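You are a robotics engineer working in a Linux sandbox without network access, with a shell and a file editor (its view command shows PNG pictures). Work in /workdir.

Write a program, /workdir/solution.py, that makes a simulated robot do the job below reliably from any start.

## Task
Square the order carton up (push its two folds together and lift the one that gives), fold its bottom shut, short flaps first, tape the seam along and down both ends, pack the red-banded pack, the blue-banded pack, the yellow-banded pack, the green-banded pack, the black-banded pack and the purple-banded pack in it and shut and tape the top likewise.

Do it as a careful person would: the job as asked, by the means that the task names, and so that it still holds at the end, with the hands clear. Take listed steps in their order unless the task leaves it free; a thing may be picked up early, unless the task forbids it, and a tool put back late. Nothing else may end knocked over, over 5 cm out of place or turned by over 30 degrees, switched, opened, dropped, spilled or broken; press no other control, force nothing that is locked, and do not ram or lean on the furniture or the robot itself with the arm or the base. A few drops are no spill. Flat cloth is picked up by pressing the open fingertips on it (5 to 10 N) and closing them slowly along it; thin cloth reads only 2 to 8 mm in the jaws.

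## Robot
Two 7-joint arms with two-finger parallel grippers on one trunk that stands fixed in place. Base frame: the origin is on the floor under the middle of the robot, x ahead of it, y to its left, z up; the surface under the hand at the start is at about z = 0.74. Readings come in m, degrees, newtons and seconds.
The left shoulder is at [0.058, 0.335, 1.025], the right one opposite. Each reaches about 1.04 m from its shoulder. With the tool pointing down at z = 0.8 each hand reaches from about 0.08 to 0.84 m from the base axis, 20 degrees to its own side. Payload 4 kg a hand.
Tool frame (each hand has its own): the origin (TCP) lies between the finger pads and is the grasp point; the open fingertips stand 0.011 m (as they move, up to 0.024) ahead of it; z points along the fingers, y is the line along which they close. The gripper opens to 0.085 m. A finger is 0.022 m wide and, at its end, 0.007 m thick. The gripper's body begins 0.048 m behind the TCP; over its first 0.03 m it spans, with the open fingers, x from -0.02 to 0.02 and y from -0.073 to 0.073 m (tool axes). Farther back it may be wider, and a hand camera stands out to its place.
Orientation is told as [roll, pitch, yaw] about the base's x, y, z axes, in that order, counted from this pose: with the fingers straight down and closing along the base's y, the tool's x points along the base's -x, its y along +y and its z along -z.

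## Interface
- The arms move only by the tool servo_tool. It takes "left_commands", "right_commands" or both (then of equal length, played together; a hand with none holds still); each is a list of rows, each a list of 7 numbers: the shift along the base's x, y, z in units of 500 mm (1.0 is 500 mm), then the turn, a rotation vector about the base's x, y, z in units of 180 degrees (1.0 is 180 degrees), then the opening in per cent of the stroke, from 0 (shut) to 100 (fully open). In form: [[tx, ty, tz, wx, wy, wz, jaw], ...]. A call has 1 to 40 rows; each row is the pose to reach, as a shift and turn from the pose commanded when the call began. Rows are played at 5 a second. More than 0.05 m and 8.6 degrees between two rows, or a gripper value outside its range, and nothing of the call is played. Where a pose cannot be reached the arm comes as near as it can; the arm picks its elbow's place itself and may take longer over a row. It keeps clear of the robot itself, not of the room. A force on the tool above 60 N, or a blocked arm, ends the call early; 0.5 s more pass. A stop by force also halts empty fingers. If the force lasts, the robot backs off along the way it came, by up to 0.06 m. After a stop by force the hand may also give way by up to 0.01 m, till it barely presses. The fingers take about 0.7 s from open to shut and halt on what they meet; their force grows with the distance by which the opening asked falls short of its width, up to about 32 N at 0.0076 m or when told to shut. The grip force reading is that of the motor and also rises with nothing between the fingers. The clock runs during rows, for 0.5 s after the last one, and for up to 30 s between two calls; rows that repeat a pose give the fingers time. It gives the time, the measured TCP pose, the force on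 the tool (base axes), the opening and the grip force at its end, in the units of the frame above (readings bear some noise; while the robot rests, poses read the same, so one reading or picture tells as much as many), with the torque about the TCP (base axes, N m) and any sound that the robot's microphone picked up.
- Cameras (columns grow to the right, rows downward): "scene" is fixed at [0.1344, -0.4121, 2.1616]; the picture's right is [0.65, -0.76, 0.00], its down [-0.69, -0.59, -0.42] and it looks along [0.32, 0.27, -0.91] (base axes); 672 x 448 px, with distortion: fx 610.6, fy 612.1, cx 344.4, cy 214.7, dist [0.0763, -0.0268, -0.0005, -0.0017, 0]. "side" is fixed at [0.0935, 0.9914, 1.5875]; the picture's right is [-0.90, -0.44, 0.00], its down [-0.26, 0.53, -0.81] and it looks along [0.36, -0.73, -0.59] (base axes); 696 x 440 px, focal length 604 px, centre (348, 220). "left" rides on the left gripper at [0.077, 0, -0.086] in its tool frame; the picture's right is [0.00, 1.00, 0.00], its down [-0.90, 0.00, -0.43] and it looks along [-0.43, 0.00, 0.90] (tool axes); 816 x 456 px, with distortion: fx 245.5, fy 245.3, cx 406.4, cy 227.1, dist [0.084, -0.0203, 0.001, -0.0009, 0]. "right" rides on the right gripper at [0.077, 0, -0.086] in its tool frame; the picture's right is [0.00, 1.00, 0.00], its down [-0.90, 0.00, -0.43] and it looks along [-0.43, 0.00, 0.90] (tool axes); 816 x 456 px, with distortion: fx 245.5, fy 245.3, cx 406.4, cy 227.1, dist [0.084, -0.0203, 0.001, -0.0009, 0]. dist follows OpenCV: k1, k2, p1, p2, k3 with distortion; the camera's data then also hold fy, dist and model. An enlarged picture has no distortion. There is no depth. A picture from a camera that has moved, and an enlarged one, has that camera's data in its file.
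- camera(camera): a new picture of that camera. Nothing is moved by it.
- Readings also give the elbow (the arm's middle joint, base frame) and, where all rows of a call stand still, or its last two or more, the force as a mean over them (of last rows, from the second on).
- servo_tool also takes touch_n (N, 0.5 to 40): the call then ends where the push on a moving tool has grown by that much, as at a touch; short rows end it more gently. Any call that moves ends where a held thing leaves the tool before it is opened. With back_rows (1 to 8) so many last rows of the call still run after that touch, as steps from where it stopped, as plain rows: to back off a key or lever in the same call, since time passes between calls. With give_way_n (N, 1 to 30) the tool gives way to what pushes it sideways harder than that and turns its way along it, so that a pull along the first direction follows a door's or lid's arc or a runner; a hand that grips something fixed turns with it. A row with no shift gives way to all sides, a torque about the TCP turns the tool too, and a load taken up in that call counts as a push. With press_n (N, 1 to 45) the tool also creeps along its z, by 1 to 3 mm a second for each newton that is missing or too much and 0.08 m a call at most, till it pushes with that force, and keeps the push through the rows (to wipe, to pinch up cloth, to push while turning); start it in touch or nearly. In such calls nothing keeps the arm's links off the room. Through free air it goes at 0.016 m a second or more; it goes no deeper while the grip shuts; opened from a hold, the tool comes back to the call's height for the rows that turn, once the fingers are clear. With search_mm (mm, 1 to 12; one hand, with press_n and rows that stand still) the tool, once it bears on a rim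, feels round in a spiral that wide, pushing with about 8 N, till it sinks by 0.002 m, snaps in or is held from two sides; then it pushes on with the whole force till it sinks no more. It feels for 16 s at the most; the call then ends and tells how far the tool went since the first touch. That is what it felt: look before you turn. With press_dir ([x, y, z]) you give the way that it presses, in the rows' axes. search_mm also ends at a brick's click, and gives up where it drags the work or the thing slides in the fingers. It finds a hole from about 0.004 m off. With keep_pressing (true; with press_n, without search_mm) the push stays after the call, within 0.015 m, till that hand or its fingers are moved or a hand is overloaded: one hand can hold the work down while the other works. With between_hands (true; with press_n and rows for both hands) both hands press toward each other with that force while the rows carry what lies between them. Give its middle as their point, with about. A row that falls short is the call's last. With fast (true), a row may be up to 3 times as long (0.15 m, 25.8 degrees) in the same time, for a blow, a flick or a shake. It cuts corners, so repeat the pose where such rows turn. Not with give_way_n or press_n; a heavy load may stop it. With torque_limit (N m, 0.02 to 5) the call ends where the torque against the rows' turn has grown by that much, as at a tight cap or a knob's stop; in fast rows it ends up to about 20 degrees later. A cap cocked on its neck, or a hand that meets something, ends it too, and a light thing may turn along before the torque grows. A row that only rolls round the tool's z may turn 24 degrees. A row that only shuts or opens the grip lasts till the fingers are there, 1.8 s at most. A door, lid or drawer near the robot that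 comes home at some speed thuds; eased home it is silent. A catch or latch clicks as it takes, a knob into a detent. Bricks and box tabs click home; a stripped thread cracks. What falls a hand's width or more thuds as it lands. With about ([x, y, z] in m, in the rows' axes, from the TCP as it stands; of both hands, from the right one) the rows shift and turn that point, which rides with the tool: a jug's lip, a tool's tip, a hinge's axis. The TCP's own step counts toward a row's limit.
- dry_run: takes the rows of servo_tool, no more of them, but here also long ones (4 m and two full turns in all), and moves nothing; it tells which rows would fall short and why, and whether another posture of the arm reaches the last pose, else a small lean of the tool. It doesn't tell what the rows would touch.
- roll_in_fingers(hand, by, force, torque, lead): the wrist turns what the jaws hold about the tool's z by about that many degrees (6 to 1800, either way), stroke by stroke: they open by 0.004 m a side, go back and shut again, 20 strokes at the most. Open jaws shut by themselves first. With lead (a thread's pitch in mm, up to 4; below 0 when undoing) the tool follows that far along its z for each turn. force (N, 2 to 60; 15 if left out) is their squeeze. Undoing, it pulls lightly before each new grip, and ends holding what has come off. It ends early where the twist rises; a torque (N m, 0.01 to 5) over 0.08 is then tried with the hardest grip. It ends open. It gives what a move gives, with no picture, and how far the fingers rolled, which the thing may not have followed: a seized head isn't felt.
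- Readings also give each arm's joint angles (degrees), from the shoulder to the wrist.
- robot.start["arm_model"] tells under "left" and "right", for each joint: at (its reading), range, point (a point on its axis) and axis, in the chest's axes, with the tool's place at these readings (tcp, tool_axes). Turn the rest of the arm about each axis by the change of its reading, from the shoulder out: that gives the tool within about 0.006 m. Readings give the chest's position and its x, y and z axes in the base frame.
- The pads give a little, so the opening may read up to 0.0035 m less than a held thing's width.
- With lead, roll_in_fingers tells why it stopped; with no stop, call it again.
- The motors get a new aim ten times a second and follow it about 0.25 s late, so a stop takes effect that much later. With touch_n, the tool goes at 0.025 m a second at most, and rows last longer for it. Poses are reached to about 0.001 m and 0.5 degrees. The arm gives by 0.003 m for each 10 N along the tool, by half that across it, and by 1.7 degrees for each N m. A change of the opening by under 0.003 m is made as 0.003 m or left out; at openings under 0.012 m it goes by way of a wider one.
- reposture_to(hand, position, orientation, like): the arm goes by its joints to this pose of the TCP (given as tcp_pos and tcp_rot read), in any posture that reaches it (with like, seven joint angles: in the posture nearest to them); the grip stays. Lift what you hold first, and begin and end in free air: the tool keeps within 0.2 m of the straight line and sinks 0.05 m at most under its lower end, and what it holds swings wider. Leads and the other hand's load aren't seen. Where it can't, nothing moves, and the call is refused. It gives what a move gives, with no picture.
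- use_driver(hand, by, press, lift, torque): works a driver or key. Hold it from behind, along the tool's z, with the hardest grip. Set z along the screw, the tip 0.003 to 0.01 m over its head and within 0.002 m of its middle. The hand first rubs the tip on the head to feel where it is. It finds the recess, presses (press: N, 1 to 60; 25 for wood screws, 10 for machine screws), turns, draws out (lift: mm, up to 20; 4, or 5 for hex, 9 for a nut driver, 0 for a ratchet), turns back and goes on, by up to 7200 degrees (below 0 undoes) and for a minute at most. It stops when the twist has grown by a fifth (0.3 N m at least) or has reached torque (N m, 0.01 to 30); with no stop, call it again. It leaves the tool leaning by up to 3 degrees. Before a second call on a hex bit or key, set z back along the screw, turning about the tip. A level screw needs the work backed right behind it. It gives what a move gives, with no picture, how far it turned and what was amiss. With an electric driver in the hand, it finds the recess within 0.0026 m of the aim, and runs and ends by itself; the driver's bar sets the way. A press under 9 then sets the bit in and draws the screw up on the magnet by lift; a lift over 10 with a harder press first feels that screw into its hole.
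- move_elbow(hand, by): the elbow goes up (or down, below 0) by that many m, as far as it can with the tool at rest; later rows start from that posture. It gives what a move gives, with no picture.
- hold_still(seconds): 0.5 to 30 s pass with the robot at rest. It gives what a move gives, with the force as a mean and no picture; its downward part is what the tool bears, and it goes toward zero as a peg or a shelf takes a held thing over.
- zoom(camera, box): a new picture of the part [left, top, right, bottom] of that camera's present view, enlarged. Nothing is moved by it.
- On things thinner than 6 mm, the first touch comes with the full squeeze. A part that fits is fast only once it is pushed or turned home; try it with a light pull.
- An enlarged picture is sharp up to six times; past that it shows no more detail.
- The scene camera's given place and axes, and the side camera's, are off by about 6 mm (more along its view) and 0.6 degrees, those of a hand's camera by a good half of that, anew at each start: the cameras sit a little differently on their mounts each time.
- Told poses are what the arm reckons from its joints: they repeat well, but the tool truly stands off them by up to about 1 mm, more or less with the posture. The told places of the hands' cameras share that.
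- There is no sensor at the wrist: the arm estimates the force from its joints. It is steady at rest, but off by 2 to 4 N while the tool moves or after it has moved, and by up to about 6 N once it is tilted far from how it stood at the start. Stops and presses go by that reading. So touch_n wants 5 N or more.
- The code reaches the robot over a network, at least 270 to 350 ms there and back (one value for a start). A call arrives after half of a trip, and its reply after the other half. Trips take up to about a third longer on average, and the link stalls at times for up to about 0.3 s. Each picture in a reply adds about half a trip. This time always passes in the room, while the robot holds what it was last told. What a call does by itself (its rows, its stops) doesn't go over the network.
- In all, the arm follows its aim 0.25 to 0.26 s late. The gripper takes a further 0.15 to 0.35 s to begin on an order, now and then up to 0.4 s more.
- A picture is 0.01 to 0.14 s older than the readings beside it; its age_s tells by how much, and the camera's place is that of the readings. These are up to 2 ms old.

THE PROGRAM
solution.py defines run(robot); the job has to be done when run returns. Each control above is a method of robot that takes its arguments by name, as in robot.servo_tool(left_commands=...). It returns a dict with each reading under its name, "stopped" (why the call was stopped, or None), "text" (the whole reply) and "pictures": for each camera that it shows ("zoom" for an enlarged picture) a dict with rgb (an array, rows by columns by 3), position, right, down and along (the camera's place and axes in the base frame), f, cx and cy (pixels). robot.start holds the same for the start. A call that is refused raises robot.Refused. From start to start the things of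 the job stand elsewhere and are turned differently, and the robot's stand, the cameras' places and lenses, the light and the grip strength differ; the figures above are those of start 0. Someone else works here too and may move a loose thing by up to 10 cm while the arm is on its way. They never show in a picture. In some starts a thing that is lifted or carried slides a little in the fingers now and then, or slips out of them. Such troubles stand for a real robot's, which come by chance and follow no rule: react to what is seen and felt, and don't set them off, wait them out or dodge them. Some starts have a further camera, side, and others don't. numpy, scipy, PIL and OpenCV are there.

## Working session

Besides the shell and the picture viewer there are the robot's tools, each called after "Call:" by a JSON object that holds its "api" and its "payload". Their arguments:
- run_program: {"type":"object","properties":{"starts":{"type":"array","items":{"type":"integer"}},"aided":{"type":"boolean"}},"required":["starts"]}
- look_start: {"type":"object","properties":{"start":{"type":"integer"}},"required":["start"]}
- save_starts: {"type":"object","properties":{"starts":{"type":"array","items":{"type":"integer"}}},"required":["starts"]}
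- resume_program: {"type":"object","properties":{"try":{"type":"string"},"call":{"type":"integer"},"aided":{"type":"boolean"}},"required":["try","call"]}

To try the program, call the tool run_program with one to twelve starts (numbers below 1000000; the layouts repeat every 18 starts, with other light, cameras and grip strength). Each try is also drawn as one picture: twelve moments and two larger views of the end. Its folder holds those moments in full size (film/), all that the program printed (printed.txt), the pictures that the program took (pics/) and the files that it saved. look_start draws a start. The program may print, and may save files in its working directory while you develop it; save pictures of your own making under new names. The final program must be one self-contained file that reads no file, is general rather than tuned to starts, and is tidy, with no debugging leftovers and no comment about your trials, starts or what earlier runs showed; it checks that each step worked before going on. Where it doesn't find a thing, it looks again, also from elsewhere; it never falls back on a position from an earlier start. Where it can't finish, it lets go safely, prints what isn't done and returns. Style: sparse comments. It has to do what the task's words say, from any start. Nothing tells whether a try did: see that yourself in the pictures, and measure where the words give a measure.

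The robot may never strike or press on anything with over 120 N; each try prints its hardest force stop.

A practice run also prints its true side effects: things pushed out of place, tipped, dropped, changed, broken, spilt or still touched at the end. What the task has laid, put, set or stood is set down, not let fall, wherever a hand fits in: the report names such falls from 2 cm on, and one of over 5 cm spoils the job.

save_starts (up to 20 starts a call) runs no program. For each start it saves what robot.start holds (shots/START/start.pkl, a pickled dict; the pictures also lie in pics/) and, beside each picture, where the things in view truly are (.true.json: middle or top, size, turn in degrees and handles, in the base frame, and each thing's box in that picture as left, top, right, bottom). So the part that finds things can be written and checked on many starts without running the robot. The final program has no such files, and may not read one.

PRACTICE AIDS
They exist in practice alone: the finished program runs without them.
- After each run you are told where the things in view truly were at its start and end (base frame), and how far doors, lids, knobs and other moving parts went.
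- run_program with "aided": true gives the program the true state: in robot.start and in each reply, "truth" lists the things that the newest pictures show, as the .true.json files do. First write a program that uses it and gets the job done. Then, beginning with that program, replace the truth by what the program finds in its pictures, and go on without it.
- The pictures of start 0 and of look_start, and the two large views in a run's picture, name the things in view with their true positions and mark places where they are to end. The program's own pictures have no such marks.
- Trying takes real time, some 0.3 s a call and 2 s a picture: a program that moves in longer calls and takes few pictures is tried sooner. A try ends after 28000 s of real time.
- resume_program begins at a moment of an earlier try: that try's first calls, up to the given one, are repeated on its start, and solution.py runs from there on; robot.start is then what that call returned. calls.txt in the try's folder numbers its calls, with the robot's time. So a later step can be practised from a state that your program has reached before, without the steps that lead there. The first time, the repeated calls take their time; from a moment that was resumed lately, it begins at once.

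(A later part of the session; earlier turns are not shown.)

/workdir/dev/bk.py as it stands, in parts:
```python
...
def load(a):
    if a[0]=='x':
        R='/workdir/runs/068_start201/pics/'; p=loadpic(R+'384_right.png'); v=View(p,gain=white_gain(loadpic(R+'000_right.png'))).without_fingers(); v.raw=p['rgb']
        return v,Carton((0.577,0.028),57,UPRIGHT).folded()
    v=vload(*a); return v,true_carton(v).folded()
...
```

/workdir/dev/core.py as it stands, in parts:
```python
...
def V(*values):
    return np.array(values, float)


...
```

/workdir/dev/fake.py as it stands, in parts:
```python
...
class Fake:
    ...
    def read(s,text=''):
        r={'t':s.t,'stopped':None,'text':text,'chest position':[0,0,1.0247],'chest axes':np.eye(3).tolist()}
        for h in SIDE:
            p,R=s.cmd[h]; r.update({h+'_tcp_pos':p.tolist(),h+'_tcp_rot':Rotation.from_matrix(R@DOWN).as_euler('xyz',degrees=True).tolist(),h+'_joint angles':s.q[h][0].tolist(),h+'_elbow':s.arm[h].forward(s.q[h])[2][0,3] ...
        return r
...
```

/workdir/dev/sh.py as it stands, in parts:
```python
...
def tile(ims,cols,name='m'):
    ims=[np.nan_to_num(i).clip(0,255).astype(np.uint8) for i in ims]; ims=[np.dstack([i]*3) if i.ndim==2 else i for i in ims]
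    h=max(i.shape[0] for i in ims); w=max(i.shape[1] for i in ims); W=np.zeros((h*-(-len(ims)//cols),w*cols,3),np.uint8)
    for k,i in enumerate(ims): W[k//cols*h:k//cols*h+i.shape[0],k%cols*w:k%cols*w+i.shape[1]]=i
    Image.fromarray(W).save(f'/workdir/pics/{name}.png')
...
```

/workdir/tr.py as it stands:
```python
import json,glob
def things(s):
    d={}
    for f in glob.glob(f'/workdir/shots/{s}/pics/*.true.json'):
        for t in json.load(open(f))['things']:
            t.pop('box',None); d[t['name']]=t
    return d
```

Call:
{"api": "run_program", "payload": {"starts": [241,242,243,244,245,246,247,248,249,250]}}

```text
start 241: the program ran to its end; ended at 1185 s after 409 calls; force stops 0; side effects: none; picture: runs/096_start241/film.png
truly, at the start (base frame, m): order carton middle [0.675, 0.189, 0.742], turned -105.0 degrees; red-banded pack middle [0.548, 0.457, 0.765], turned 10.0 degrees; order carton inside top [0.615, 0.205, 0.833], turned -105.0 degrees; blue-banded pack middle [0.642, 0.426, 0.765], turned 0.0 degrees; yellow-banded pack middle [0.724, 0.465, 0.765], turned 1.0 degrees; green-banded pack middle [0.823, 0.462, 0.765], turned -1.0 degrees; black-banded pack middle [0.601, -0.37, 0.765], turned 96.0 degrees; purple-banded pack middle [0.896, -0.379, 0.765], turned 58.0 degrees; order carton left bottom flap middle [0.574, 0.237, 0.749], turned to 0.0 degrees (shut 90.0, open 0.0); order carton back bottom flap middle [0.519, 0.044, 0.752], turned to 0.0 degrees (shut 90.0, open 0.0); order carton front bottom flap middle [0.565, 0.218, 0.742], turned to 0.0 degrees (shut 90.0, open 0.0); green hose plug middle [0.575, 0.717, 0.748], turned -180.0 degrees; order carton left wall middle [0.681, 0.208, 0.749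], turned to 2.0 degrees (shut 90.0, open 0.0); order carton back wall middle [0.629, 0.015, 0.752], turned to 178.0 degrees (shut 90.0, open 0.0); white hose plug middle [0.655, 0.712, 0.748], turned -180.0 degrees; yellow hose plug middle [0.535, 0.782, 0.748], turned -180.0 degrees
truly, at the end (base frame, m): order carton middle [0.556, -0.048, 0.81], turned 146.0 degrees; red-banded pack middle [0.653, 0.075, 0.772], turned -124.0 degrees; order carton inside top [0.607, 0.028, 0.748], turned 146.0 degrees; blue-banded pack middle [0.58, -0.033, 0.772], turned 56.0 degrees; yellow-banded pack middle [0.618, 0.019, 0.772], turned 57.0 degrees; green-banded pack middle [0.533, 0.074, 0.814], turned -32.0 degrees; black-banded pack middle [0.675, -0.018, 0.816], turned 148.0 degrees; purple-banded pack middle [0.605, 0.028, 0.821], turned 146.0 degrees; order carton right top flap middle [0.55, 0.068, 0.874], turned to 89.9 degrees (shut 90.0, open 0.0); order carton front top flap middle [0.581, -0.011, 0.878], turned to 90.2 degrees (shut 90.0, open 0.0); order carton right wall middle [0.512, 0.092, 0.81], turned to 87.9 degrees (shut 90.0, open 0.0); order carton back top flap middle [0.628, 0.069, 0.878], turned to 90.2 degrees (shut 90.0, open 0.0); order carton left top flap middle [0.658, -0.009, 0.874], turned to 89.9 degrees (shut 90.0, open 0.0); order carton back wall middle [0.653, 0.107, 0.81], turned to 92.1 degrees (shut 90.0, open 0.0); order carton front bottom flap middle [0.581, -0.011, 0.742], turned to 90.0 degrees (shut 90.0, open 0.0); order carton left wall middle [0.697, -0.033, 0.81], turned to 87.9 degrees (shut 90.0, open 0.0)
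truly, parts that move: order carton left bottom flap turns from 90 (shut) to 0 (open) degrees: 0 at the start, -0.3 to 99.7 on the way, 89.7 at the end; order carton back bottom flap turns from 90 (shut) to 0 (open) degrees: 0 at the start, 0 to 90.3 on the way, 90 at the end; order carton front bottom flap turns from 90 (shut) to 0 (open) degrees: 0 at the start, 0 to 90.4 on the way, 90 at the end; order carton left wall turns from 90 (shut) to 0 (open) degrees: 2 at the start, 2 to 135 on the way, 87.9 at the end; order carton back wall turns from 90 (shut) to 0 (open) degrees: 178 at the start, 45 to 178 on the way, 92.1 at the end; order carton left top flap turns from 90 (shut) to 0 (open) degrees: 0 at the start, 0 to 101.3 on the way, 89.9 at the end; order carton front top flap turns from 90 (shut) to 0 (open) degrees: 0 at the start, -0.4 to 90.4 on the way, 90.2 at the end; order carton back top flap turns from 90 (shut) to 0 (open) degrees: 0 at the start, 0 to 90.3 on the way, 90.2 at the end
Done.

start 242: the program ran to its end; ended at 1127 s after 384 calls; force stops 0; side effects: none; picture: runs/096_start242/film.png
truly, at the start (base frame, m): order carton middle [0.567, 0.004, 0.742], turned -66.0 degrees; red-banded pack middle [0.455, 0.279, 0.765], turned 2.0 degrees; order carton inside top [0.51, -0.021, 0.833], turned -66.0 degrees; blue-banded pack middle [0.542, 0.276, 0.765], turned 0.0 degrees; yellow-banded pack middle [0.63, 0.32, 0.765], turned 1.0 degrees; green-banded pack middle [0.771, 0.156, 0.765], turned -16.0 degrees; black-banded pack middle [0.517, -0.532, 0.765], turned 109.0 degrees; purple-banded pack middle [0.745, -0.553, 0.765], turned 113.0 degrees; order carton back bottom flap middle [0.535,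 -0.207, 0.752], turned to 0.0 degrees (shut 90.0, open 0.0); order carton left bottom flap middle [0.458, -0.022, 0.749], turned to 0.0 degrees (shut 90.0, open 0.0); order carton left wall middle [0.559, 0.022, 0.749], turned to 2.0 degrees (shut 90.0, open 0.0); order carton front bottom flap middle [0.463, -0.042, 0.742], turned to 0.0 degrees (shut 90.0, open 0.0); order carton back wall middle [0.639, -0.161, 0.752], turned to 178.0 degrees (shut 90.0, open 0.0); order carton left top flap middle [0.66, 0.066, 0.749], turned to 0.0 degrees (shut 90.0, open 0.0); red tape gun middle [0.61, -0.349, 0.769], turned -2.0 degrees; order carton front top flap middle [0.672, 0.049, 0.742], turned to 0.0 degrees (shut 90.0, open 0.0)
truly, at the end (base frame, m): order carton middle [0.537, -0.051, 0.81], turned 148.0 degrees; red-banded pack middle [0.63, 0.077, 0.772], turned -123.0 degrees; order carton inside top [0.586, 0.027, 0.748], turned 148.0 degrees; blue-banded pack middle [0.561, -0.034, 0.772], turned 57.0 degrees; yellow-banded pack middle [0.596, 0.018, 0.772], turned 58.0 degrees; green-banded pack middle [0.511, 0.072, 0.815], turned -30.0 degrees; black-banded pack middle [0.651, -0.015, 0.816], turned 144.0 degrees; purple-banded pack middle [0.581, 0.027, 0.821], turned -31.0 degrees; order carton right top flap middle [0.528, 0.065, 0.874], turned to 89.9 degrees (shut 90.0, open 0.0); order carton right wall middle [0.489, 0.088, 0.81], turned to 87.9 degrees (shut 90.0, open 0.0); red tape gun middle [0.611, -0.367, 0.769], turned -11.0 degrees; order carton back top flap middle [0.605, 0.069, 0.878], turned to 90.2 degrees (shut 90.0, open 0.0); order carton back wall middle [0.63, 0.108, 0.81], turned to 92.1 degrees (shut 90.0, open 0.0); order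 carton front top flap middle [0.562, -0.012, 0.878], turned to 90.2 degrees (shut 90.0, open 0.0); white hose plug middle [0.555, 0.562, 0.748], turned -180.0 degrees; yellow hose plug middle [0.435, 0.632, 0.748], turned -180.0 degrees
truly, parts that move: order carton back bottom flap turns from 90 (shut) to 0 (open) degrees: 0 at the start, -0.2 to 90.3 on the way, 90 at the end; order carton left bottom flap turns from 90 (shut) to 0 (open) degrees: 0 at the start, 0 to 99.2 on the way, 89.7 at the end; order carton left wall turns from 90 (shut) to 0 (open) degrees: 2 at the start, 2 to 135 on the way, 87.9 at the end; order carton front bottom flap turns from 90 (shut) to 0 (open) degrees: 0 at the start, -0.5 to 90.4 on the way, 90 at the end; order carton back wall turns from 90 (shut) to 0 (open) degrees: 178 at the start, 45 to 178 on the way, 92.1 at the end; order carton left top flap turns from 90 (shut) to 0 (open) degrees: 0 at the start, -0.2 to 101.4 on the way, 89.9 at the end; order carton front top flap turns from 90 (shut) to 0 (open) degrees: 0 at the start, -0.1 to 90.4 on the way, 90.2 at the end; order carton back top flap turns from 90 (shut) to 0 (open) degrees: 0 at the start, 0 to 90.3 on the way, 90.2 at the end
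Done.

start 243: the program ran to its end; ended at 1166 s after 394 calls; force stops 0; side effects: none; picture: runs/096_start243/film.png
truly, at the start (base frame, m): order carton middle [0.617, 0.087, 0.742], turned -88.0 degrees; red-banded pack middle [0.439, 0.275, 0.765], turned -1.0 degrees; order carton inside top [0.555, 0.085, 0.833], turned -88.0 degrees; blue-banded pack middle [0.525, 0.319, 0.765], turned 0.0 degrees; yellow-banded pack middle [0.612, 0.327, 0.765], turned -1.0 degrees; green-banded pack middle [0.818, 0.292, 0.765], turned -24.0 degrees; black-banded pack middle [0.499, -0.484, 0.765], turned 103.0 degrees; purple-banded pack middle [0.85, -0.455, 0.765], turned 110.0 degrees; order carton back bottom flap middle [0.508, -0.096, 0.752], turned to 0.0 degrees (shut 90.0, open 0.0); order carton left bottom flap middle [0.506, 0.104, 0.749], turned to 0.0 degrees (shut 90.0, open 0.0); order carton front bottom flap middle [0.503, 0.083, 0.742], turned to 0.0 degrees (shut 90.0, open 0.0); order carton back wall middle [0.622, -0.093, 0.752], turned to 178.0 degrees (shut 90.0, open 0.0); red tape gun middle [0.617, -0.282, 0.769], turned -8.0 degrees; order carton left wall middle [0.616, 0.107, 0.749], turned to 2.0 degrees (shut 90.0, open 0.0)
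truly, at the end (base frame, m): order carton middle [0.538, -0.05, 0.81], turned 148.0 degrees; red-banded pack middle [0.634, 0.075, 0.772], turned -122.0 degrees; order carton inside top [0.586, 0.027, 0.748], turned 148.0 degrees; blue-banded pack middle [0.565, -0.036, 0.772], turned 58.0 degrees; yellow-banded pack middle [0.602, 0.017, 0.772], turned 58.0 degrees; green-banded pack middle [0.512, 0.069, 0.812], turned -30.0 degrees; black-banded pack middle [0.656, -0.019, 0.816], turned 150.0 degrees; purple-banded pack middle [0.584, 0.026, 0.821], turned 148.0 degrees; order carton right top flap middle [0.53, 0.064, 0.874], turned to 89.9 degrees (shut 90.0, open 0.0); order carton right wall middle [0.491, 0.088, 0.81], turned to 89.2 degrees (shut 90.0, open 0.0); red tape gun middle [0.618, -0.301, 0.769], turned -6.0 degrees; order carton back top flap middle [0.609, 0.068, 0.878], turned to 90.2 degrees (shut 90.0, open 0.0); order carton front top flap middle [0.562, -0.012, 0.878], turned to 90.2 degrees (shut 90.0, open 0.0); order carton back wall middle [0.633, 0.107, 0.81], turned to 90.8 degrees (shut 90.0, open 0.0); green hose plug middle [0.475, 0.617, 0.748], turned -180.0 degrees; white hose plug middle [0.555, 0.612, 0.748], turned -180.0 degrees
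truly, parts that move: order carton back bottom flap turns from 90 (shut) to 0 (open) degrees: 0 at the start, 0 to 90.3 on the way, 90 at the end; order carton left bottom flap turns from 90 (shut) to 0 (open) degrees: 0 at the start, -0.1 to 99.9 on the way, 89.7 at the end; order carton front bottom flap turns from 90 (shut) to 0 (open) degrees: 0 at the start, 0 to 90.5 on the way, 90 at the end; order carton back wall turns from 90 (shut) to 0 (open) degrees: 178 at the start, 45 to 178 on the way, 90.8 at the end; order carton left wall turns from 90 (shut) to 0 (open) degrees: 2 at the start, 2 to 135 on the way, 89.2 at the end; order carton left top flap turns from 90 (shut) to 0 (open) degrees: 0 at the start, 0 to 101.1 on the way, 89.9 at the end; order carton front top flap turns from 90 (shut) to 0 (open) degrees: 0 at the start, 0 to 90.4 on the way, 90.2 at the end; order carton back top flap turns from 90 (shut) to 0 (open) degrees: 0 at the start, 0 to 90.3 on the way, 90.2 at the end
Done.

start 244: the program ran to its end; ended at 1169 s after 380 calls; force stops 0; side effects: none; picture: runs/096_start244/film.png
truly, at the start (base frame, m): order carton middle [0.638, 0.141, 0.742], turned -86.0 degrees; red-banded pack middle [0.502, 0.329, 0.765], turned 8.0 degrees; order carton inside top [0.576, 0.137, 0.833], turned -86.0 degrees; blue-banded pack middle [0.594, 0.392, 0.765], turned 2.0 degrees; yellow-banded pack middle [0.677, 0.376, 0.765], turned 0.0 degrees; green-banded pack middle [0.855, 0.371, 0.765], turned -24.0 degrees; black-banded pack middle [0.559, -0.432, 0.765], turned 68.0 degrees; purple-banded pack middle [0.773, -0.429, 0.765], turned 71.0 degrees; order carton back bottom flap middle [0.536, -0.046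, 0.752], turned to 0.0 degrees (shut 90.0, open 0.0); order carton back wall middle [0.649, -0.038, 0.752], turned to 178.0 degrees (shut 90.0, open 0.0); order carton front bottom flap middle [0.524, 0.134, 0.742], turned to 0.0 degrees (shut 90.0, open 0.0); order carton left bottom flap middle [0.527, 0.154, 0.749], turned to 0.0 degrees (shut 90.0, open 0.0); red tape gun middle [0.633, -0.243, 0.769], turned -14.0 degrees; order carton left wall middle [0.637, 0.161, 0.749], turned to 2.0 degrees (shut 90.0, open 0.0); order carton back top flap middle [0.763, -0.031, 0.752], turned to 0.0 degrees (shut 90.0, open 0.0); order carton front top flap middle [0.751, 0.148, 0.742], turned to 0.0 degrees (shut 90.0, open 0.0)
truly, at the end (base frame, m): order carton middle [0.538, -0.049, 0.81], turned 147.0 degrees; red-banded pack middle [0.64, 0.072, 0.772], turned -122.0 degrees; order carton inside top [0.588, 0.028, 0.748], turned 147.0 degrees; blue-banded pack middle [0.569, -0.037, 0.772], turned 57.0 degrees; yellow-banded pack middle [0.606, 0.015, 0.772], turned 57.0 degrees; green-banded pack middle [0.512, 0.073, 0.772], turned -31.0 degrees; black-banded pack middle [0.654, -0.015, 0.816], turned 147.0 degrees; purple-banded pack middle [0.586, 0.029, 0.821], turned 148.0 degrees; order carton right top flap middle [0.531, 0.066, 0.874], turned to 89.9 degrees (shut 90.0, open 0.0); order carton right wall middle [0.491, 0.09, 0.81], turned to 88.3 degrees (shut 90.0, open 0.0); order carton back top flap middle [0.608, 0.07, 0.878], turned to 90.2 degrees (shut 90.0, open 0.0); red tape gun middle [0.637, -0.246, 0.769], turned -16.0 degrees; order carton front top flap middle [0.563, -0.011, 0.878], turned to 90.2 degrees (shut 90.0, open 0.0); order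 carton back wall middle [0.633, 0.108, 0.81], turned to 91.7 degrees (shut 90.0, open 0.0); order carton left top flap middle [0.641, -0.007, 0.874], turned to 89.9 degrees (shut 90.0, open 0.0)
truly, parts that move: order carton back bottom flap turns from 90 (shut) to 0 (open) degrees: 0 at the start, 0 to 90.3 on the way, 90 at the end; order carton back wall turns from 90 (shut) to 0 (open) degrees: 178 at the start, 45 to 178 on the way, 91.7 at the end; order carton front bottom flap turns from 90 (shut) to 0 (open) degrees: 0 at the start, 0 to 90.4 on the way, 90 at the end; order carton left bottom flap turns from 90 (shut) to 0 (open) degrees: 0 at the start, 0 to 98.7 on the way, 89.7 at the end; order carton left wall turns from 90 (shut) to 0 (open) degrees: 2 at the start, 2 to 135 on the way, 88.3 at the end; order carton back top flap turns from 90 (shut) to 0 (open) degrees: 0 at the start, 0 to 90.3 on the way, 90.2 at the end; order carton front top flap turns from 90 (shut) to 0 (open) degrees: 0 at the start, -0.5 to 90.4 on the way, 90.2 at the end; order carton left top flap turns from 90 (shut) to 0 (open) degrees: 0 at the start, 0 to 102.2 on the way, 89.9 at the end
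Done.

start 245: the program ran to its end; ended at 1267 s after 432 calls; force stops 0; side effects: none; picture: runs/096_start245/film.png
truly, at the start (base frame, m): order carton middle [0.594, 0.034, 0.742], turned -79.0 degrees; red-banded pack middle [0.498, 0.304, 0.765], turned 5.0 degrees; order carton inside top [0.533, 0.023, 0.833], turned -79.0 degrees; blue-banded pack middle [0.592, 0.276, 0.765], turned 0.0 degrees; yellow-banded pack middle [0.677, 0.276, 0.765], turned 0.0 degrees; green-banded pack middle [0.768, 0.236, 0.765], turned -4.0 degrees; black-banded pack middle [0.578, -0.506, 0.765], turned 116.0 degrees; purple-banded pack middle [0.814, -0.524, 0.765], turned 80.0 degrees; order carton left bottom flap middle [0.482, 0.034, 0.749], turned to 0.0 degrees (shut 90.0, open 0.0); order carton back bottom flap middle [0.515, -0.163, 0.752], turned to 0.0 degrees (shut 90.0, open 0.0); order carton front bottom flap middle [0.482, 0.013, 0.742], turned to 0.0 degrees (shut 90.0, open 0.0); order carton left wall middle [0.59, 0.054, 0.749], turned to 2.0 degrees (shut 90.0, open 0.0); order carton back wall middle [0.627, -0.143, 0.752], turned to 178.0 degrees (shut 90.0, open 0.0); order carton left top flap middle [0.698, 0.074, 0.749], turned to 0.0 degrees (shut 90.0, open 0.0); red tape gun middle [0.63, -0.341, 0.769], turned 4.0 degrees; order carton front top flap middle [0.706, 0.055, 0.742], turned to 0.0 degrees (shut 90.0, open 0.0)
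truly, at the end (base frame, m): order carton middle [0.538, -0.052, 0.81], turned 149.0 degrees; red-banded pack middle [0.631, 0.075, 0.772], turned -121.0 degrees; order carton inside top [0.585, 0.027, 0.748], turned 149.0 degrees; blue-banded pack middle [0.562, -0.036, 0.772], turned 59.0 degrees; yellow-banded pack middle [0.596, 0.017, 0.772], turned 60.0 degrees; green-banded pack middle [0.509, 0.067, 0.816], turned -34.0 degrees; black-banded pack middle [0.657, -0.016, 0.815], turned 150.0 degrees; purple-banded pack middle [0.585, 0.024, 0.821], turned 150.0 degrees; order carton right top flap middle [0.528, 0.062, 0.874], turned to 89.9 degrees (shut 90.0, open 0.0); order carton right wall middle [0.489, 0.085, 0.81], turned to 89.4 degrees (shut 90.0, open 0.0); red tape gun middle [0.629, -0.357, 0.769], turned 1.0 degrees; order carton back top flap middle [0.608, 0.067, 0.878], turned to 90.2 degrees (shut 90.0, open 0.0); green hose plug middle [0.525, 0.567, 0.748], turned -180.0 degrees; order carton front top flap middle [0.561, -0.013, 0.878], turned to 90.2 degrees (shut 90.0, open 0.0); order carton back wall middle [0.631, 0.106, 0.81], turned to 90.6 degrees (shut 90.0, open 0.0); white hose plug middle [0.605, 0.562, 0.748], turned -180.0 degrees
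truly, parts that move: order carton left bottom flap turns from 90 (shut) to 0 (open) degrees: 0 at the start, 0 to 99.7 on the way, 89.7 at the end; order carton back bottom flap turns from 90 (shut) to 0 (open) degrees: 0 at the start, 0 to 90.3 on the way, 90 at the end; order carton front bottom flap turns from 90 (shut) to 0 (open) degrees: 0 at the start, 0 to 90.5 on the way, 90 at the end; order carton left wall turns from 90 (shut) to 0 (open) degrees: 2 at the start, 2 to 135 on the way, 89.4 at the end; order carton back wall turns from 90 (shut) to 0 (open) degrees: 178 at the start, 45 to 178 on the way, 90.6 at the end; order carton left top flap turns from 90 (shut) to 0 (open) degrees: 0 at the start, 0 to 101.7 on the way, 89.9 at the end; order carton front top flap turns from 90 (shut) to 0 (open) degrees: 0 at the start, 0 to 90.5 on the way, 90.2 at the end; order carton back top flap turns from 90 (shut) to 0 (open) degrees: 0 at the start, 0 to 90.3 on the way, 90.2 at the end
the pack has shifted in the fingers
the right hand lost its load
Done.

start 246: the program ran to its end; ended at 1093 s after 363 calls; force stops 0; side effects: none; picture: runs/096_start246/film.png
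truly, at the start (base frame, m): order carton middle [0.595, 0.12, 0.742], turned -90.0 degrees; red-banded pack middle [0.457, 0.376, 0.765], turned 0.0 degrees; order carton inside top [0.533, 0.12, 0.833], turned -90.0 degrees; blue-banded pack middle [0.542, 0.376, 0.765], turned 0.0 degrees; yellow-banded pack middle [0.627, 0.376, 0.765], turned 0.0 degrees; green-banded pack middle [0.712, 0.376, 0.765], turned 0.0 degrees; black-banded pack middle [0.514, -0.41, 0.765], turned 90.0 degrees; purple-banded pack middle [0.724, -0.41, 0.765], turned 90.0 degrees; order carton left bottom flap middle [0.485, 0.14, 0.749], turned to 0.0 degrees (shut 90.0, open 0.0); order carton back bottom flap middle [0.481, -0.06, 0.752], turned to 0.0 degrees (shut 90.0, open 0.0); order carton front bottom flap middle [0.481, 0.12, 0.742], turned to 0.0 degrees (shut 90.0, open 0.0); order carton left wall middle [0.595, 0.14, 0.749], turned to 2.0 degrees (shut 90.0, open 0.0); order carton back wall middle [0.595, -0.06, 0.752], turned to 178.0 degrees (shut 90.0, open 0.0); order carton left top flap middle [0.705, 0.14, 0.749], turned to 0.0 degrees (shut 90.0, open 0.0); order carton front top flap middle [0.709, 0.12, 0.742], turned to 0.0 degrees (shut 90.0, open 0.0)
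truly, at the end (base frame, m): order carton middle [0.538, -0.05, 0.81], turned 147.0 degrees; red-banded pack middle [0.633, 0.075, 0.773], turned -125.0 degrees; blue-banded pack middle [0.567, -0.027, 0.772], turned 55.0 degrees; yellow-banded pack middle [0.601, 0.019, 0.772], turned 57.0 degrees; green-banded pack middle [0.514, 0.073, 0.814], turned -30.0 degrees; black-banded pack middle [0.656, -0.017, 0.815], turned 145.0 degrees; purple-banded pack middle [0.587, 0.028, 0.821], turned 146.0 degrees; order carton right top flap middle [0.531, 0.067, 0.874], turned to 89.9 degrees (shut 90.0, open 0.0); order carton right wall middle [0.492, 0.09, 0.81], turned to 87.9 degrees (shut 90.0, open 0.0); red tape gun middle [0.601, -0.277, 0.769], turned 0.0 degrees; order carton back top flap middle [0.608, 0.069, 0.878], turned to 90.2 degrees (shut 90.0, open 0.0); order carton front top flap middle [0.563, -0.011, 0.878], turned to 90.2 degrees (shut 90.0, open 0.0); order carton back wall middle [0.633, 0.107, 0.81], turned to 92.1 degrees (shut 90.0, open 0.0); order carton left top flap middle [0.64, -0.009, 0.874], turned to 89.9 degrees (shut 90.0, open 0.0)
truly, parts that move: order carton left bottom flap turns from 90 (shut) to 0 (open) degrees: 0 at the start, -0.1 to 99.1 on the way, 89.7 at the end; order carton back bottom flap turns from 90 (shut) to 0 (open) degrees: 0 at the start, 0 to 90.3 on the way, 90 at the end; order carton front bottom flap turns from 90 (shut) to 0 (open) degrees: 0 at the start, 0 to 90.4 on the way, 90 at the end; order carton left wall turns from 90 (shut) to 0 (open) degrees: 2 at the start, 2 to 135 on the way, 87.9 at the end; order carton back wall turns from 90 (shut) to 0 (open) degrees: 178 at the start, 45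 to 178 on the way, 92.1 at the end; order carton left top flap turns from 90 (shut) to 0 (open) degrees: 0 at the start, 0 to 100.5 on the way, 89.9 at the end; order carton front top flap turns from 90 (shut) to 0 (open) degrees: 0 at the start, -0.1 to 90.4 on the way, 90.2 at the end; order carton back top flap turns from 90 (shut) to 0 (open) degrees: 0 at the start, 0 to 90.3 on the way, 90.2 at the end
Done.

start 247: the program ran to its end; ended at 1159 s after 395 calls; force stops 0; side effects: none; picture: runs/096_start247/film.png
truly, at the start (base frame, m): order carton middle [0.583, 0.17, 0.742], turned -92.0 degrees; red-banded pack middle [0.407, 0.426, 0.765], turned 0.0 degrees; order carton inside top [0.521, 0.172, 0.833], turned -92.0 degrees; blue-banded pack middle [0.492, 0.426, 0.765], turned 0.0 degrees; yellow-banded pack middle [0.577, 0.426, 0.765], turned 0.0 degrees; green-banded pack middle [0.662, 0.426, 0.765], turned 0.0 degrees; black-banded pack middle [0.464, -0.36, 0.765], turned 90.0 degrees; purple-banded pack middle [0.674, -0.36, 0.765], turned 90.0 degrees; order carton back bottom flap middle [0.464, -0.006, 0.752], turned to 0.0 degrees (shut 90.0, open 0.0); red tape gun middle [0.544, -0.225, 0.769], turned 0.0 degrees; order carton back wall middle [0.578, -0.01, 0.752], turned to 178.0 degrees (shut 90.0, open 0.0); order carton left bottom flap middle [0.474, 0.194, 0.749], turned to 0.0 degrees (shut 90.0, open 0.0); order carton left wall middle [0.584, 0.19, 0.749], turned to 2.0 degrees (shut 90.0, open 0.0); order carton front bottom flap middle [0.469, 0.174, 0.742], turned to 0.0 degrees (shut 90.0, open 0.0); order carton left top flap middle [0.694, 0.187, 0.749], turned to 0.0 degrees (shut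 90.0, open 0.0); order carton back top flap middle [0.692, -0.013, 0.752], turned to 0.0 degrees (shut 90.0, open 0.0)
truly, at the end (base frame, m): order carton middle [0.538, -0.049, 0.81], turned 147.0 degrees; red-banded pack middle [0.631, 0.077, 0.772], turned -124.0 degrees; order carton inside top [0.588, 0.028, 0.748], turned 147.0 degrees; blue-banded pack middle [0.561, -0.032, 0.772], turned 57.0 degrees; yellow-banded pack middle [0.598, 0.021, 0.772], turned 57.0 degrees; green-banded pack middle [0.514, 0.075, 0.816], turned -30.0 degrees; black-banded pack middle [0.654, -0.017, 0.815], turned 147.0 degrees; purple-banded pack middle [0.586, 0.029, 0.821], turned 147.0 degrees; red tape gun middle [0.544, -0.223, 0.769], turned 1.0 degrees; order carton right top flap middle [0.531, 0.067, 0.874], turned to 89.9 degrees (shut 90.0, open 0.0); order carton front top flap middle [0.563, -0.011, 0.878], turned to 90.2 degrees (shut 90.0, open 0.0); order carton right wall middle [0.492, 0.091, 0.81], turned to 87.9 degrees (shut 90.0, open 0.0); order carton back top flap middle [0.608, 0.07, 0.878], turned to 90.2 degrees (shut 90.0, open 0.0); order carton left top flap middle [0.64, -0.008, 0.874], turned to 89.9 degrees (shut 90.0, open 0.0); order carton back wall middle [0.633, 0.108, 0.81], turned to 92.1 degrees (shut 90.0, open 0.0); order carton left wall middle [0.679, -0.031, 0.81], turned to 87.9 degrees (shut 90.0, open 0.0)
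truly, parts that move: order carton back bottom flap turns from 90 (shut) to 0 (open) degrees: 0 at the start, 0 to 90.3 on the way, 90 at the end; order carton back wall turns from 90 (shut) to 0 (open) degrees: 178 at the start, 45 to 178 on the way, 92.1 at the end; order carton left bottom flap turns from 90 (shut) to 0 (open) degrees: 0 at the start, -0.3 to 98.6 on the way, 89.7 at the end; order carton left wall turns from 90 (shut) to 0 (open) degrees: 2 at the start, 2 to 135 on the way, 87.9 at the end; order carton front bottom flap turns from 90 (shut) to 0 (open) degrees: 0 at the start, 0 to 90.4 on the way, 90 at the end; order carton left top flap turns from 90 (shut) to 0 (open) degrees: 0 at the start, 0 to 101.4 on the way, 89.9 at the end; order carton back top flap turns from 90 (shut) to 0 (open) degrees: 0 at the start, 0 to 90.3 on the way, 90.2 at the end; order carton front top flap turns from 90 (shut) to 0 (open) degrees: 0 at the start, -0.5 to 90.3 on the way, 90.2 at the end
Done.

start 248: the program ran to its end; ended at 1159 s after 390 calls; force stops 0; side effects: none; picture: runs/096_start248/film.png
truly, at the start (base frame, m): order carton middle [0.42, 0.114, 0.742], turned -79.0 degrees; red-banded pack middle [0.334, 0.357, 0.765], turned 1.0 degrees; order carton inside top [0.359, 0.101, 0.833], turned -79.0 degrees; blue-banded pack middle [0.441, 0.353, 0.765], turned -2.0 degrees; yellow-banded pack middle [0.527, 0.376, 0.765], turned 0.0 degrees; green-banded pack middle [0.654, 0.318, 0.765], turned 9.0 degrees; black-banded pack middle [0.432, -0.427, 0.765], turned 95.0 degrees; purple-banded pack middle [0.632, -0.423, 0.765], turned 103.0 degrees; order carton back top flap middle [0.567, -0.04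, 0.752], turned to 0.0 degrees (shut 90.0, open 0.0); order carton back wall middle [0.455, -0.063, 0.752], turned to 178.0 degrees (shut 90.0, open 0.0); red tape gun middle [0.501, -0.292, 0.769], turned -2.0 degrees; order carton back bottom flap middle [0.343, -0.085, 0.752], turned to 0.0 degrees (shut 90.0, open 0.0); order carton front top flap middle [0.531, 0.136, 0.742], turned to 0.0 degrees (shut 90.0, open 0.0); carton leaflet middle [0.835, -0.009, 0.873], turned -93.0 degrees; order carton left top flap middle [0.524, 0.155, 0.749], turned to 0.0 degrees (shut 90.0, open 0.0); order carton left wall middle [0.416, 0.133, 0.749], turned to 2.0 degrees (shut 90.0, open 0.0)
truly, at the end (base frame, m): order carton middle [0.508, -0.016, 0.81], turned 153.0 degrees; red-banded pack middle [0.59, 0.119, 0.772], turned 64.0 degrees; order carton inside top [0.549, 0.066, 0.748], turned 153.0 degrees; blue-banded pack middle [0.531, 0.002, 0.772], turned 63.0 degrees; yellow-banded pack middle [0.56, 0.059, 0.772], turned 64.0 degrees; green-banded pack middle [0.471, 0.107, 0.815], turned -26.0 degrees; black-banded pack middle [0.622, 0.03, 0.815], turned 156.0 degrees; purple-banded pack middle [0.549, 0.067, 0.821], turned 153.0 degrees; order carton right top flap middle [0.488, 0.099, 0.874], turned to 89.9 degrees (shut 90.0, open 0.0); red tape gun middle [0.503, -0.292, 0.769], turned -1.0 degrees; order carton back top flap middle [0.564, 0.11, 0.878], turned to 90.2 degrees (shut 90.0, open 0.0); order carton right wall middle [0.447, 0.118, 0.81], turned to 87.9 degrees (shut 90.0, open 0.0); order carton back wall middle [0.585, 0.151, 0.81], turned to 92.1 degrees (shut 90.0, open 0.0); order carton front top flap middle [0.529, 0.025, 0.878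], turned to 90.2 degrees (shut 90.0, open 0.0); order carton left top flap middle [0.605, 0.036, 0.874], turned to 89.9 degrees (shut 90.0, open 0.0); order carton back bottom flap middle [0.564, 0.11, 0.742], turned to 90.0 degrees (shut 90.0, open 0.0)
truly, parts that move: order carton back top flap turns from 90 (shut) to 0 (open) degrees: 0 at the start, 0 to 90.3 on the way, 90.2 at the end; order carton back wall turns from 90 (shut) to 0 (open) degrees: 178 at the start, 45 to 178 on the way, 92.1 at the end; order carton back bottom flap turns from 90 (shut) to 0 (open) degrees: 0 at the start, 0 to 90.3 on the way, 90 at the end; order carton front top flap turns from 90 (shut) to 0 (open) degrees: 0 at the start, -0.4 to 90.4 on the way, 90.2 at the end; order carton left top flap turns from 90 (shut) to 0 (open) degrees: 0 at the start, 0 to 101 on the way, 89.9 at the end; order carton left wall turns from 90 (shut) to 0 (open) degrees: 2 at the start, 2 to 135 on the way, 87.9 at the end; order carton left bottom flap turns from 90 (shut) to 0 (open) degrees: 0 at the start, -0.1 to 100.6 on the way, 89.7 at the end; order carton front bottom flap turns from 90 (shut) to 0 (open) degrees: 0 at the start, 0 to 90.4 on the way, 90 at the end
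Done.

start 249: the program ran to its end; ended at 1158 s after 397 calls; force stops 0; side effects: none; picture: runs/096_start249/film.png
truly, at the start (base frame, m): order carton middle [0.643, -0.007, 0.742], turned -91.0 degrees; red-banded pack middle [0.507, 0.261, 0.765], turned 1.0 degrees; order carton inside top [0.581, -0.006, 0.833], turned -91.0 degrees; blue-banded pack middle [0.589, 0.294, 0.765], turned -2.0 degrees; yellow-banded pack middle [0.677, 0.276, 0.765], turned 0.0 degrees; green-banded pack middle [0.783, 0.235, 0.765], turned 15.0 degrees; black-banded pack middle [0.545, -0.532, 0.765], turned 93.0 degrees; purple-banded pack middle [0.822, -0.548, 0.765], turned 84.0 degrees; order carton back bottom flap middle [0.526, -0.185, 0.752], turned to 0.0 degrees (shut 90.0, open 0.0); order carton back wall middle [0.64, -0.187, 0.752], turned to 178.0 degrees (shut 90.0, open 0.0); order carton front bottom flap middle [0.529, -0.005, 0.742], turned to 0.0 degrees (shut 90.0, open 0.0); order carton left bottom flap middle [0.533, 0.015, 0.749], turned to 0.0 degrees (shut 90.0, open 0.0); order carton left wall middle [0.643, 0.013, 0.749], turned to 2.0 degrees (shut 90.0, open 0.0); order carton back top flap middle [0.754, -0.189, 0.752], turned to 0.0 degrees (shut 90.0, open 0.0); red tape gun middle [0.705, -0.372, 0.769], turned -1.0 degrees; order carton front top flap middle [0.757, -0.01, 0.742], turned to 0.0 degrees (shut 90.0, open 0.0)
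truly, at the end (base frame, m): order carton middle [0.537, -0.05, 0.81], turned 148.0 degrees; red-banded pack middle [0.632, 0.075, 0.772], turned -123.0 degrees; order carton inside top [0.586, 0.027, 0.748], turned 148.0 degrees; blue-banded pack middle [0.562, -0.035, 0.772], turned 57.0 degrees; yellow-banded pack middle [0.598, 0.019, 0.772], turned 58.0 degrees; green-banded pack middle [0.511, 0.071, 0.815], turned -31.0 degrees; black-banded pack middle [0.655, -0.018, 0.815], turned 150.0 degrees; purple-banded pack middle [0.585, 0.026, 0.821], turned 147.0 degrees; order carton right top flap middle [0.529, 0.065, 0.874], turned to 89.9 degrees (shut 90.0, open 0.0); order carton right wall middle [0.49, 0.088, 0.81], turned to 88.6 degrees (shut 90.0, open 0.0); order carton back top flap middle [0.607, 0.069, 0.878], turned to 90.2 degrees (shut 90.0, open 0.0); order carton back wall middle [0.632, 0.107, 0.81], turned to 91.4 degrees (shut 90.0, open 0.0); order carton front top flap middle [0.562, -0.012, 0.878], turned to 90.2 degrees (shut 90.0, open 0.0); red tape gun middle [0.713, -0.371, 0.769], turned -1.0 degrees; order carton left top flap middle [0.64, -0.008, 0.874], turned to 89.9 degrees (shut 90.0, open 0.0)
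truly, parts that move: order carton back bottom flap turns from 90 (shut) to 0 (open) degrees: 0 at the start, 0 to 90.3 on the way, 90 at the end; order carton back wall turns from 90 (shut) to 0 (open) degrees: 178 at the start, 45 to 178 on the way, 91.4 at the end; order carton front bottom flap turns from 90 (shut) to 0 (open) degrees: 0 at the start, 0 to 90.5 on the way, 90 at the end; order carton left bottom flap turns from 90 (shut) to 0 (open) degrees: 0 at the start, -0.4 to 99.6 on the way, 89.7 at the end; order carton left wall turns from 90 (shut) to 0 (open) degrees: 2 at the start, 2 to 135 on the way, 88.6 at the end; order carton back top flap turns from 90 (shut) to 0 (open) degrees: 0 at the start, 0 to 90.3 on the way, 90.2 at the end; order carton front top flap turns from 90 (shut) to 0 (open) degrees: 0 at the start, -0.6 to 90.4 on the way, 90.2 at the end; order carton right bottom flap turns from 90 (shut) to 0 (open) degrees: -0 at the start, -0 to 100.6 on the way, 89.7 at the end
Done.

start 250: the program ran to its end; ended at 1196 s after 400 calls; force stops 0; side effects: none; picture: runs/096_start250/film.png
truly, at the start (base frame, m): order carton middle [0.57, 0.048, 0.742], turned -93.0 degrees; red-banded pack middle [0.394, 0.338, 0.765], turned -2.0 degrees; order carton inside top [0.508, 0.051, 0.833], turned -93.0 degrees; blue-banded pack middle [0.488, 0.274, 0.765], turned 1.0 degrees; yellow-banded pack middle [0.574, 0.302, 0.765], turned -4.0 degrees; green-banded pack middle [0.757, 0.29, 0.765], turned -26.0 degrees; black-banded pack middle [0.472, -0.446, 0.765], turned 101.0 degrees; purple-banded pack middle [0.733, -0.492, 0.765], turned 85.0 degrees; order carton back bottom flap middle [0.448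, -0.126, 0.752], turned to 0.0 degrees (shut 90.0, open 0.0); order carton left bottom flap middle [0.461, 0.073, 0.749], turned to 0.0 degrees (shut 90.0, open 0.0); order carton back wall middle [0.562, -0.132, 0.752], turned to 178.0 degrees (shut 90.0, open 0.0); order carton left wall middle [0.571, 0.068, 0.749], turned to 2.0 degrees (shut 90.0, open 0.0); order carton front bottom flap middle [0.456, 0.053, 0.742], turned to 0.0 degrees (shut 90.0, open 0.0); red tape gun middle [0.58, -0.316, 0.769], turned 1.0 degrees; order carton left top flap middle [0.681, 0.063, 0.749], turned to 0.0 degrees (shut 90.0, open 0.0); order carton back top flap middle [0.675, -0.137, 0.752], turned to 0.0 degrees (shut 90.0, open 0.0)
truly, at the end (base frame, m): order carton middle [0.536, -0.052, 0.81], turned 148.0 degrees; red-banded pack middle [0.632, 0.073, 0.772], turned -123.0 degrees; order carton inside top [0.585, 0.025, 0.748], turned 148.0 degrees; blue-banded pack middle [0.563, -0.038, 0.772], turned 58.0 degrees; yellow-banded pack middle [0.596, 0.016, 0.772], turned 58.0 degrees; green-banded pack middle [0.512, 0.07, 0.816], turned -32.0 degrees; black-banded pack middle [0.654, -0.021, 0.815], turned 150.0 degrees; purple-banded pack middle [0.583, 0.022, 0.821], turned 147.0 degrees; red tape gun middle [0.582, -0.314, 0.769], turned 2.0 degrees; order carton right top flap middle [0.528, 0.062, 0.874], turned to 89.9 degrees (shut 90.0, open 0.0); order carton right wall middle [0.49, 0.086, 0.81], turned to 89.3 degrees (shut 90.0, open 0.0); order carton back top flap middle [0.608, 0.065, 0.878], turned to 90.2 degrees (shut 90.0, open 0.0); order carton front top flap middle [0.56, -0.014, 0.878], turned to 90.2 degrees (shut 90.0, open 0.0);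 order carton back wall middle [0.632, 0.104, 0.81], turned to 90.7 degrees (shut 90.0, open 0.0); green hose plug middle [0.425, 0.617, 0.748], turned -180.0 degrees; white hose plug middle [0.505, 0.612, 0.748], turned -180.0 degrees
truly, parts that move: order carton back bottom flap turns from 90 (shut) to 0 (open) degrees: 0 at the start, 0 to 90.3 on the way, 90 at the end; order carton left bottom flap turns from 90 (shut) to 0 (open) degrees: 0 at the start, 0 to 99.9 on the way, 89.7 at the end; order carton back wall turns from 90 (shut) to 0 (open) degrees: 178 at the start, 45 to 178 on the way, 90.7 at the end; order carton left wall turns from 90 (shut) to 0 (open) degrees: 2 at the start, 2 to 135 on the way, 89.3 at the end; order carton front bottom flap turns from 90 (shut) to 0 (open) degrees: 0 at the start, 0 to 90.5 on the way, 90 at the end; order carton left top flap turns from 90 (shut) to 0 (open) degrees: 0 at the start, 0 to 100.9 on the way, 89.9 at the end; order carton back top flap turns from 90 (shut) to 0 (open) degrees: 0 at the start, -0.1 to 90.3 on the way, 90.2 at the end; order carton front top flap turns from 90 (shut) to 0 (open) degrees: 0 at the start, -0.3 to 90.4 on the way, 90.2 at the end
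Done.
```

```bash
cd /workdir; cat dev/tv.py; python3 dev/tv.py '096*'; ls runs/096_start245 runs/096_start245/pics | head -30; cat runs/096_start245/printed.txt; grep -n -i "left the\|thud\|stopped" runs/096_start245/calls.txt | head -20; sed -n 1,5p runs/096_start245/calls.txt
```

```text
# tiles of the far end (left camera) for each tape check of runs
exec(open('/workdir/dev/sh.py').read())
ims=[]
for d in sorted(sum([glob.glob('/workdir/runs/'+p) for p in sys.argv[1:]],[])):
    fs=sorted(glob.glob(d+'/pics/*_left.png')); last={}
    for f in fs:
        j=json.load(open(f[:-4]+'.json')); p,a=V(*j['position']),V(*j['along'])
        if 0.25<p[0]<0.47 and 0.05<p[1]<0.36 and 0.98<p[2]<1.26 and a[0]>0.3 and abs(a[1])<0.5 and int(f.split('/')[-1][:3])>80: last[p[2]>1.1]=f
    for k,f in last.items():
        im=np.array(Image.open(f).convert('RGB'))[60:340,308:508]; im=cv2.resize(im,None,fx=.6,fy=.6,interpolation=cv2.INTER_AREA)
        im=(255*(im/255)**0.7).astype(np.uint8); cv2.putText(im,d[-3:]+' '+f.split('/')[-1][:3],(2,12),0,0.45,(255,255,0),1); ims.append(im)
tile(ims,12)
runs/096_start245:
calls.txt
film
film.png
pics
printed.txt
solution.py

runs/096_start245/pics:
000_left.json
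000_left.png
000_right.json
000_right.png
000_scene.json
000_scene.png
000_side.json
000_side.png
001_left.json
001_left.png
002_right.json
002_right.png
008_left.json
008_left.png
010_left.json
010_left.png
013_left.json
013_left.png
021_right.json
021_right.png
023_right.json
the pack has shifted in the fingers
the right hand lost its load
Done.
1 0.3 s camera
2 0.8 s camera
3 3.6 s move_elbow
4 6.2 s move_elbow
5 15.2 s servo_tool
```

View /workdir/pics/m.png

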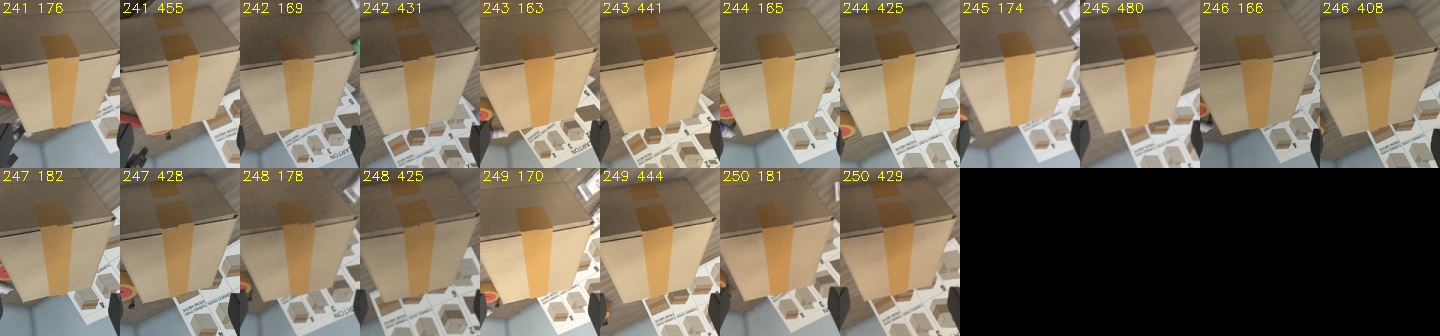

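```bash
cd /workdir && cat > dev/tv2.py <<'E'
# tiles of the near end (right camera, the picture after the far end's)
exec(open('/workdir/dev/sh.py').read())
ims=[]
for d in sorted(sum([glob.glob('/workdir/runs/'+p) for p in sys.argv[1:]],[])):
    fs=sorted(glob.glob(d+'/pics/*_left.png')); last={}; rs=sorted(glob.glob(d+'/pics/*_right.png'))
    for f in fs:
        j=json.load(open(f[:-4]+'.json')); p,a=V(*j['position']),V(*j['along'])
        if 0.25<p[0]<0.47 and 0.05<p[1]<0.36 and 0.98<p[2]<1.26 and a[0]>0.3 and abs(a[1])<0.5 and int(f.split('/')[-1][:3])>80: last[p[2]>1.1]=f
    for k,f in last.items():
        f=[r for r in rs if r>f][0]
        im=np.array(Image.open(f).convert('RGB'))[40:320,268:548]; im=cv2.resize(im,None,fx=.55,fy=.55,interpolation=cv2.INTER_AREA)
        im=(255*(im/255)**0.7).astype(np.uint8); cv2.putText(im,d[-3:]+' '+f.split('/')[-1][:3],(2,12),0,0.45,(255,255,0),1); ims.append(im)
tile(ims,10)
E
python3 dev/tv2.py '096*'; ls runs/096_start245/pics | grep png | tr '\n' ' '
```

```text
000_left.png 000_right.png 000_scene.png 000_side.png 001_left.png 002_right.png 008_left.png 010_left.png 013_left.png 021_right.png 023_right.png 026_right.png 031_left.png 032_right.png 053_right.png 056_right.png 077_left.png 079_left.png 089_left.png 098_left.png 117_right.png 119_right.png 128_left.png 133_right.png 147_left.png 174_left.png 178_right.png 181_right.png 200_right.png 202_right.png 218_left.png 220_left.png 228_left.png 231_left.png 233_left.png 237_left.png 240_left.png 250_left.png 252_left.png 254_left.png 258_left.png 261_left.png 276_right.png 280_left.png 282_left.png 286_left.png 289_left.png 299_left.png 301_left.png 303_left.png 307_left.png 310_left.png 319_left.png 321_left.png 323_left.png 327_left.png 330_left.png 340_left.png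 345_right.png 347_right.png 351_right.png 355_right.png 364_right.png 366_right.png 368_right.png 382_right.png 384_right.png 388_right.png 392_right.png 395_right.png 404_right.png 408_left.png 413_left.png 427_right.png 429_right.png 438_left.png 443_right.png 454_left.png 480_left.png 483_right.png 486_right.png 
```

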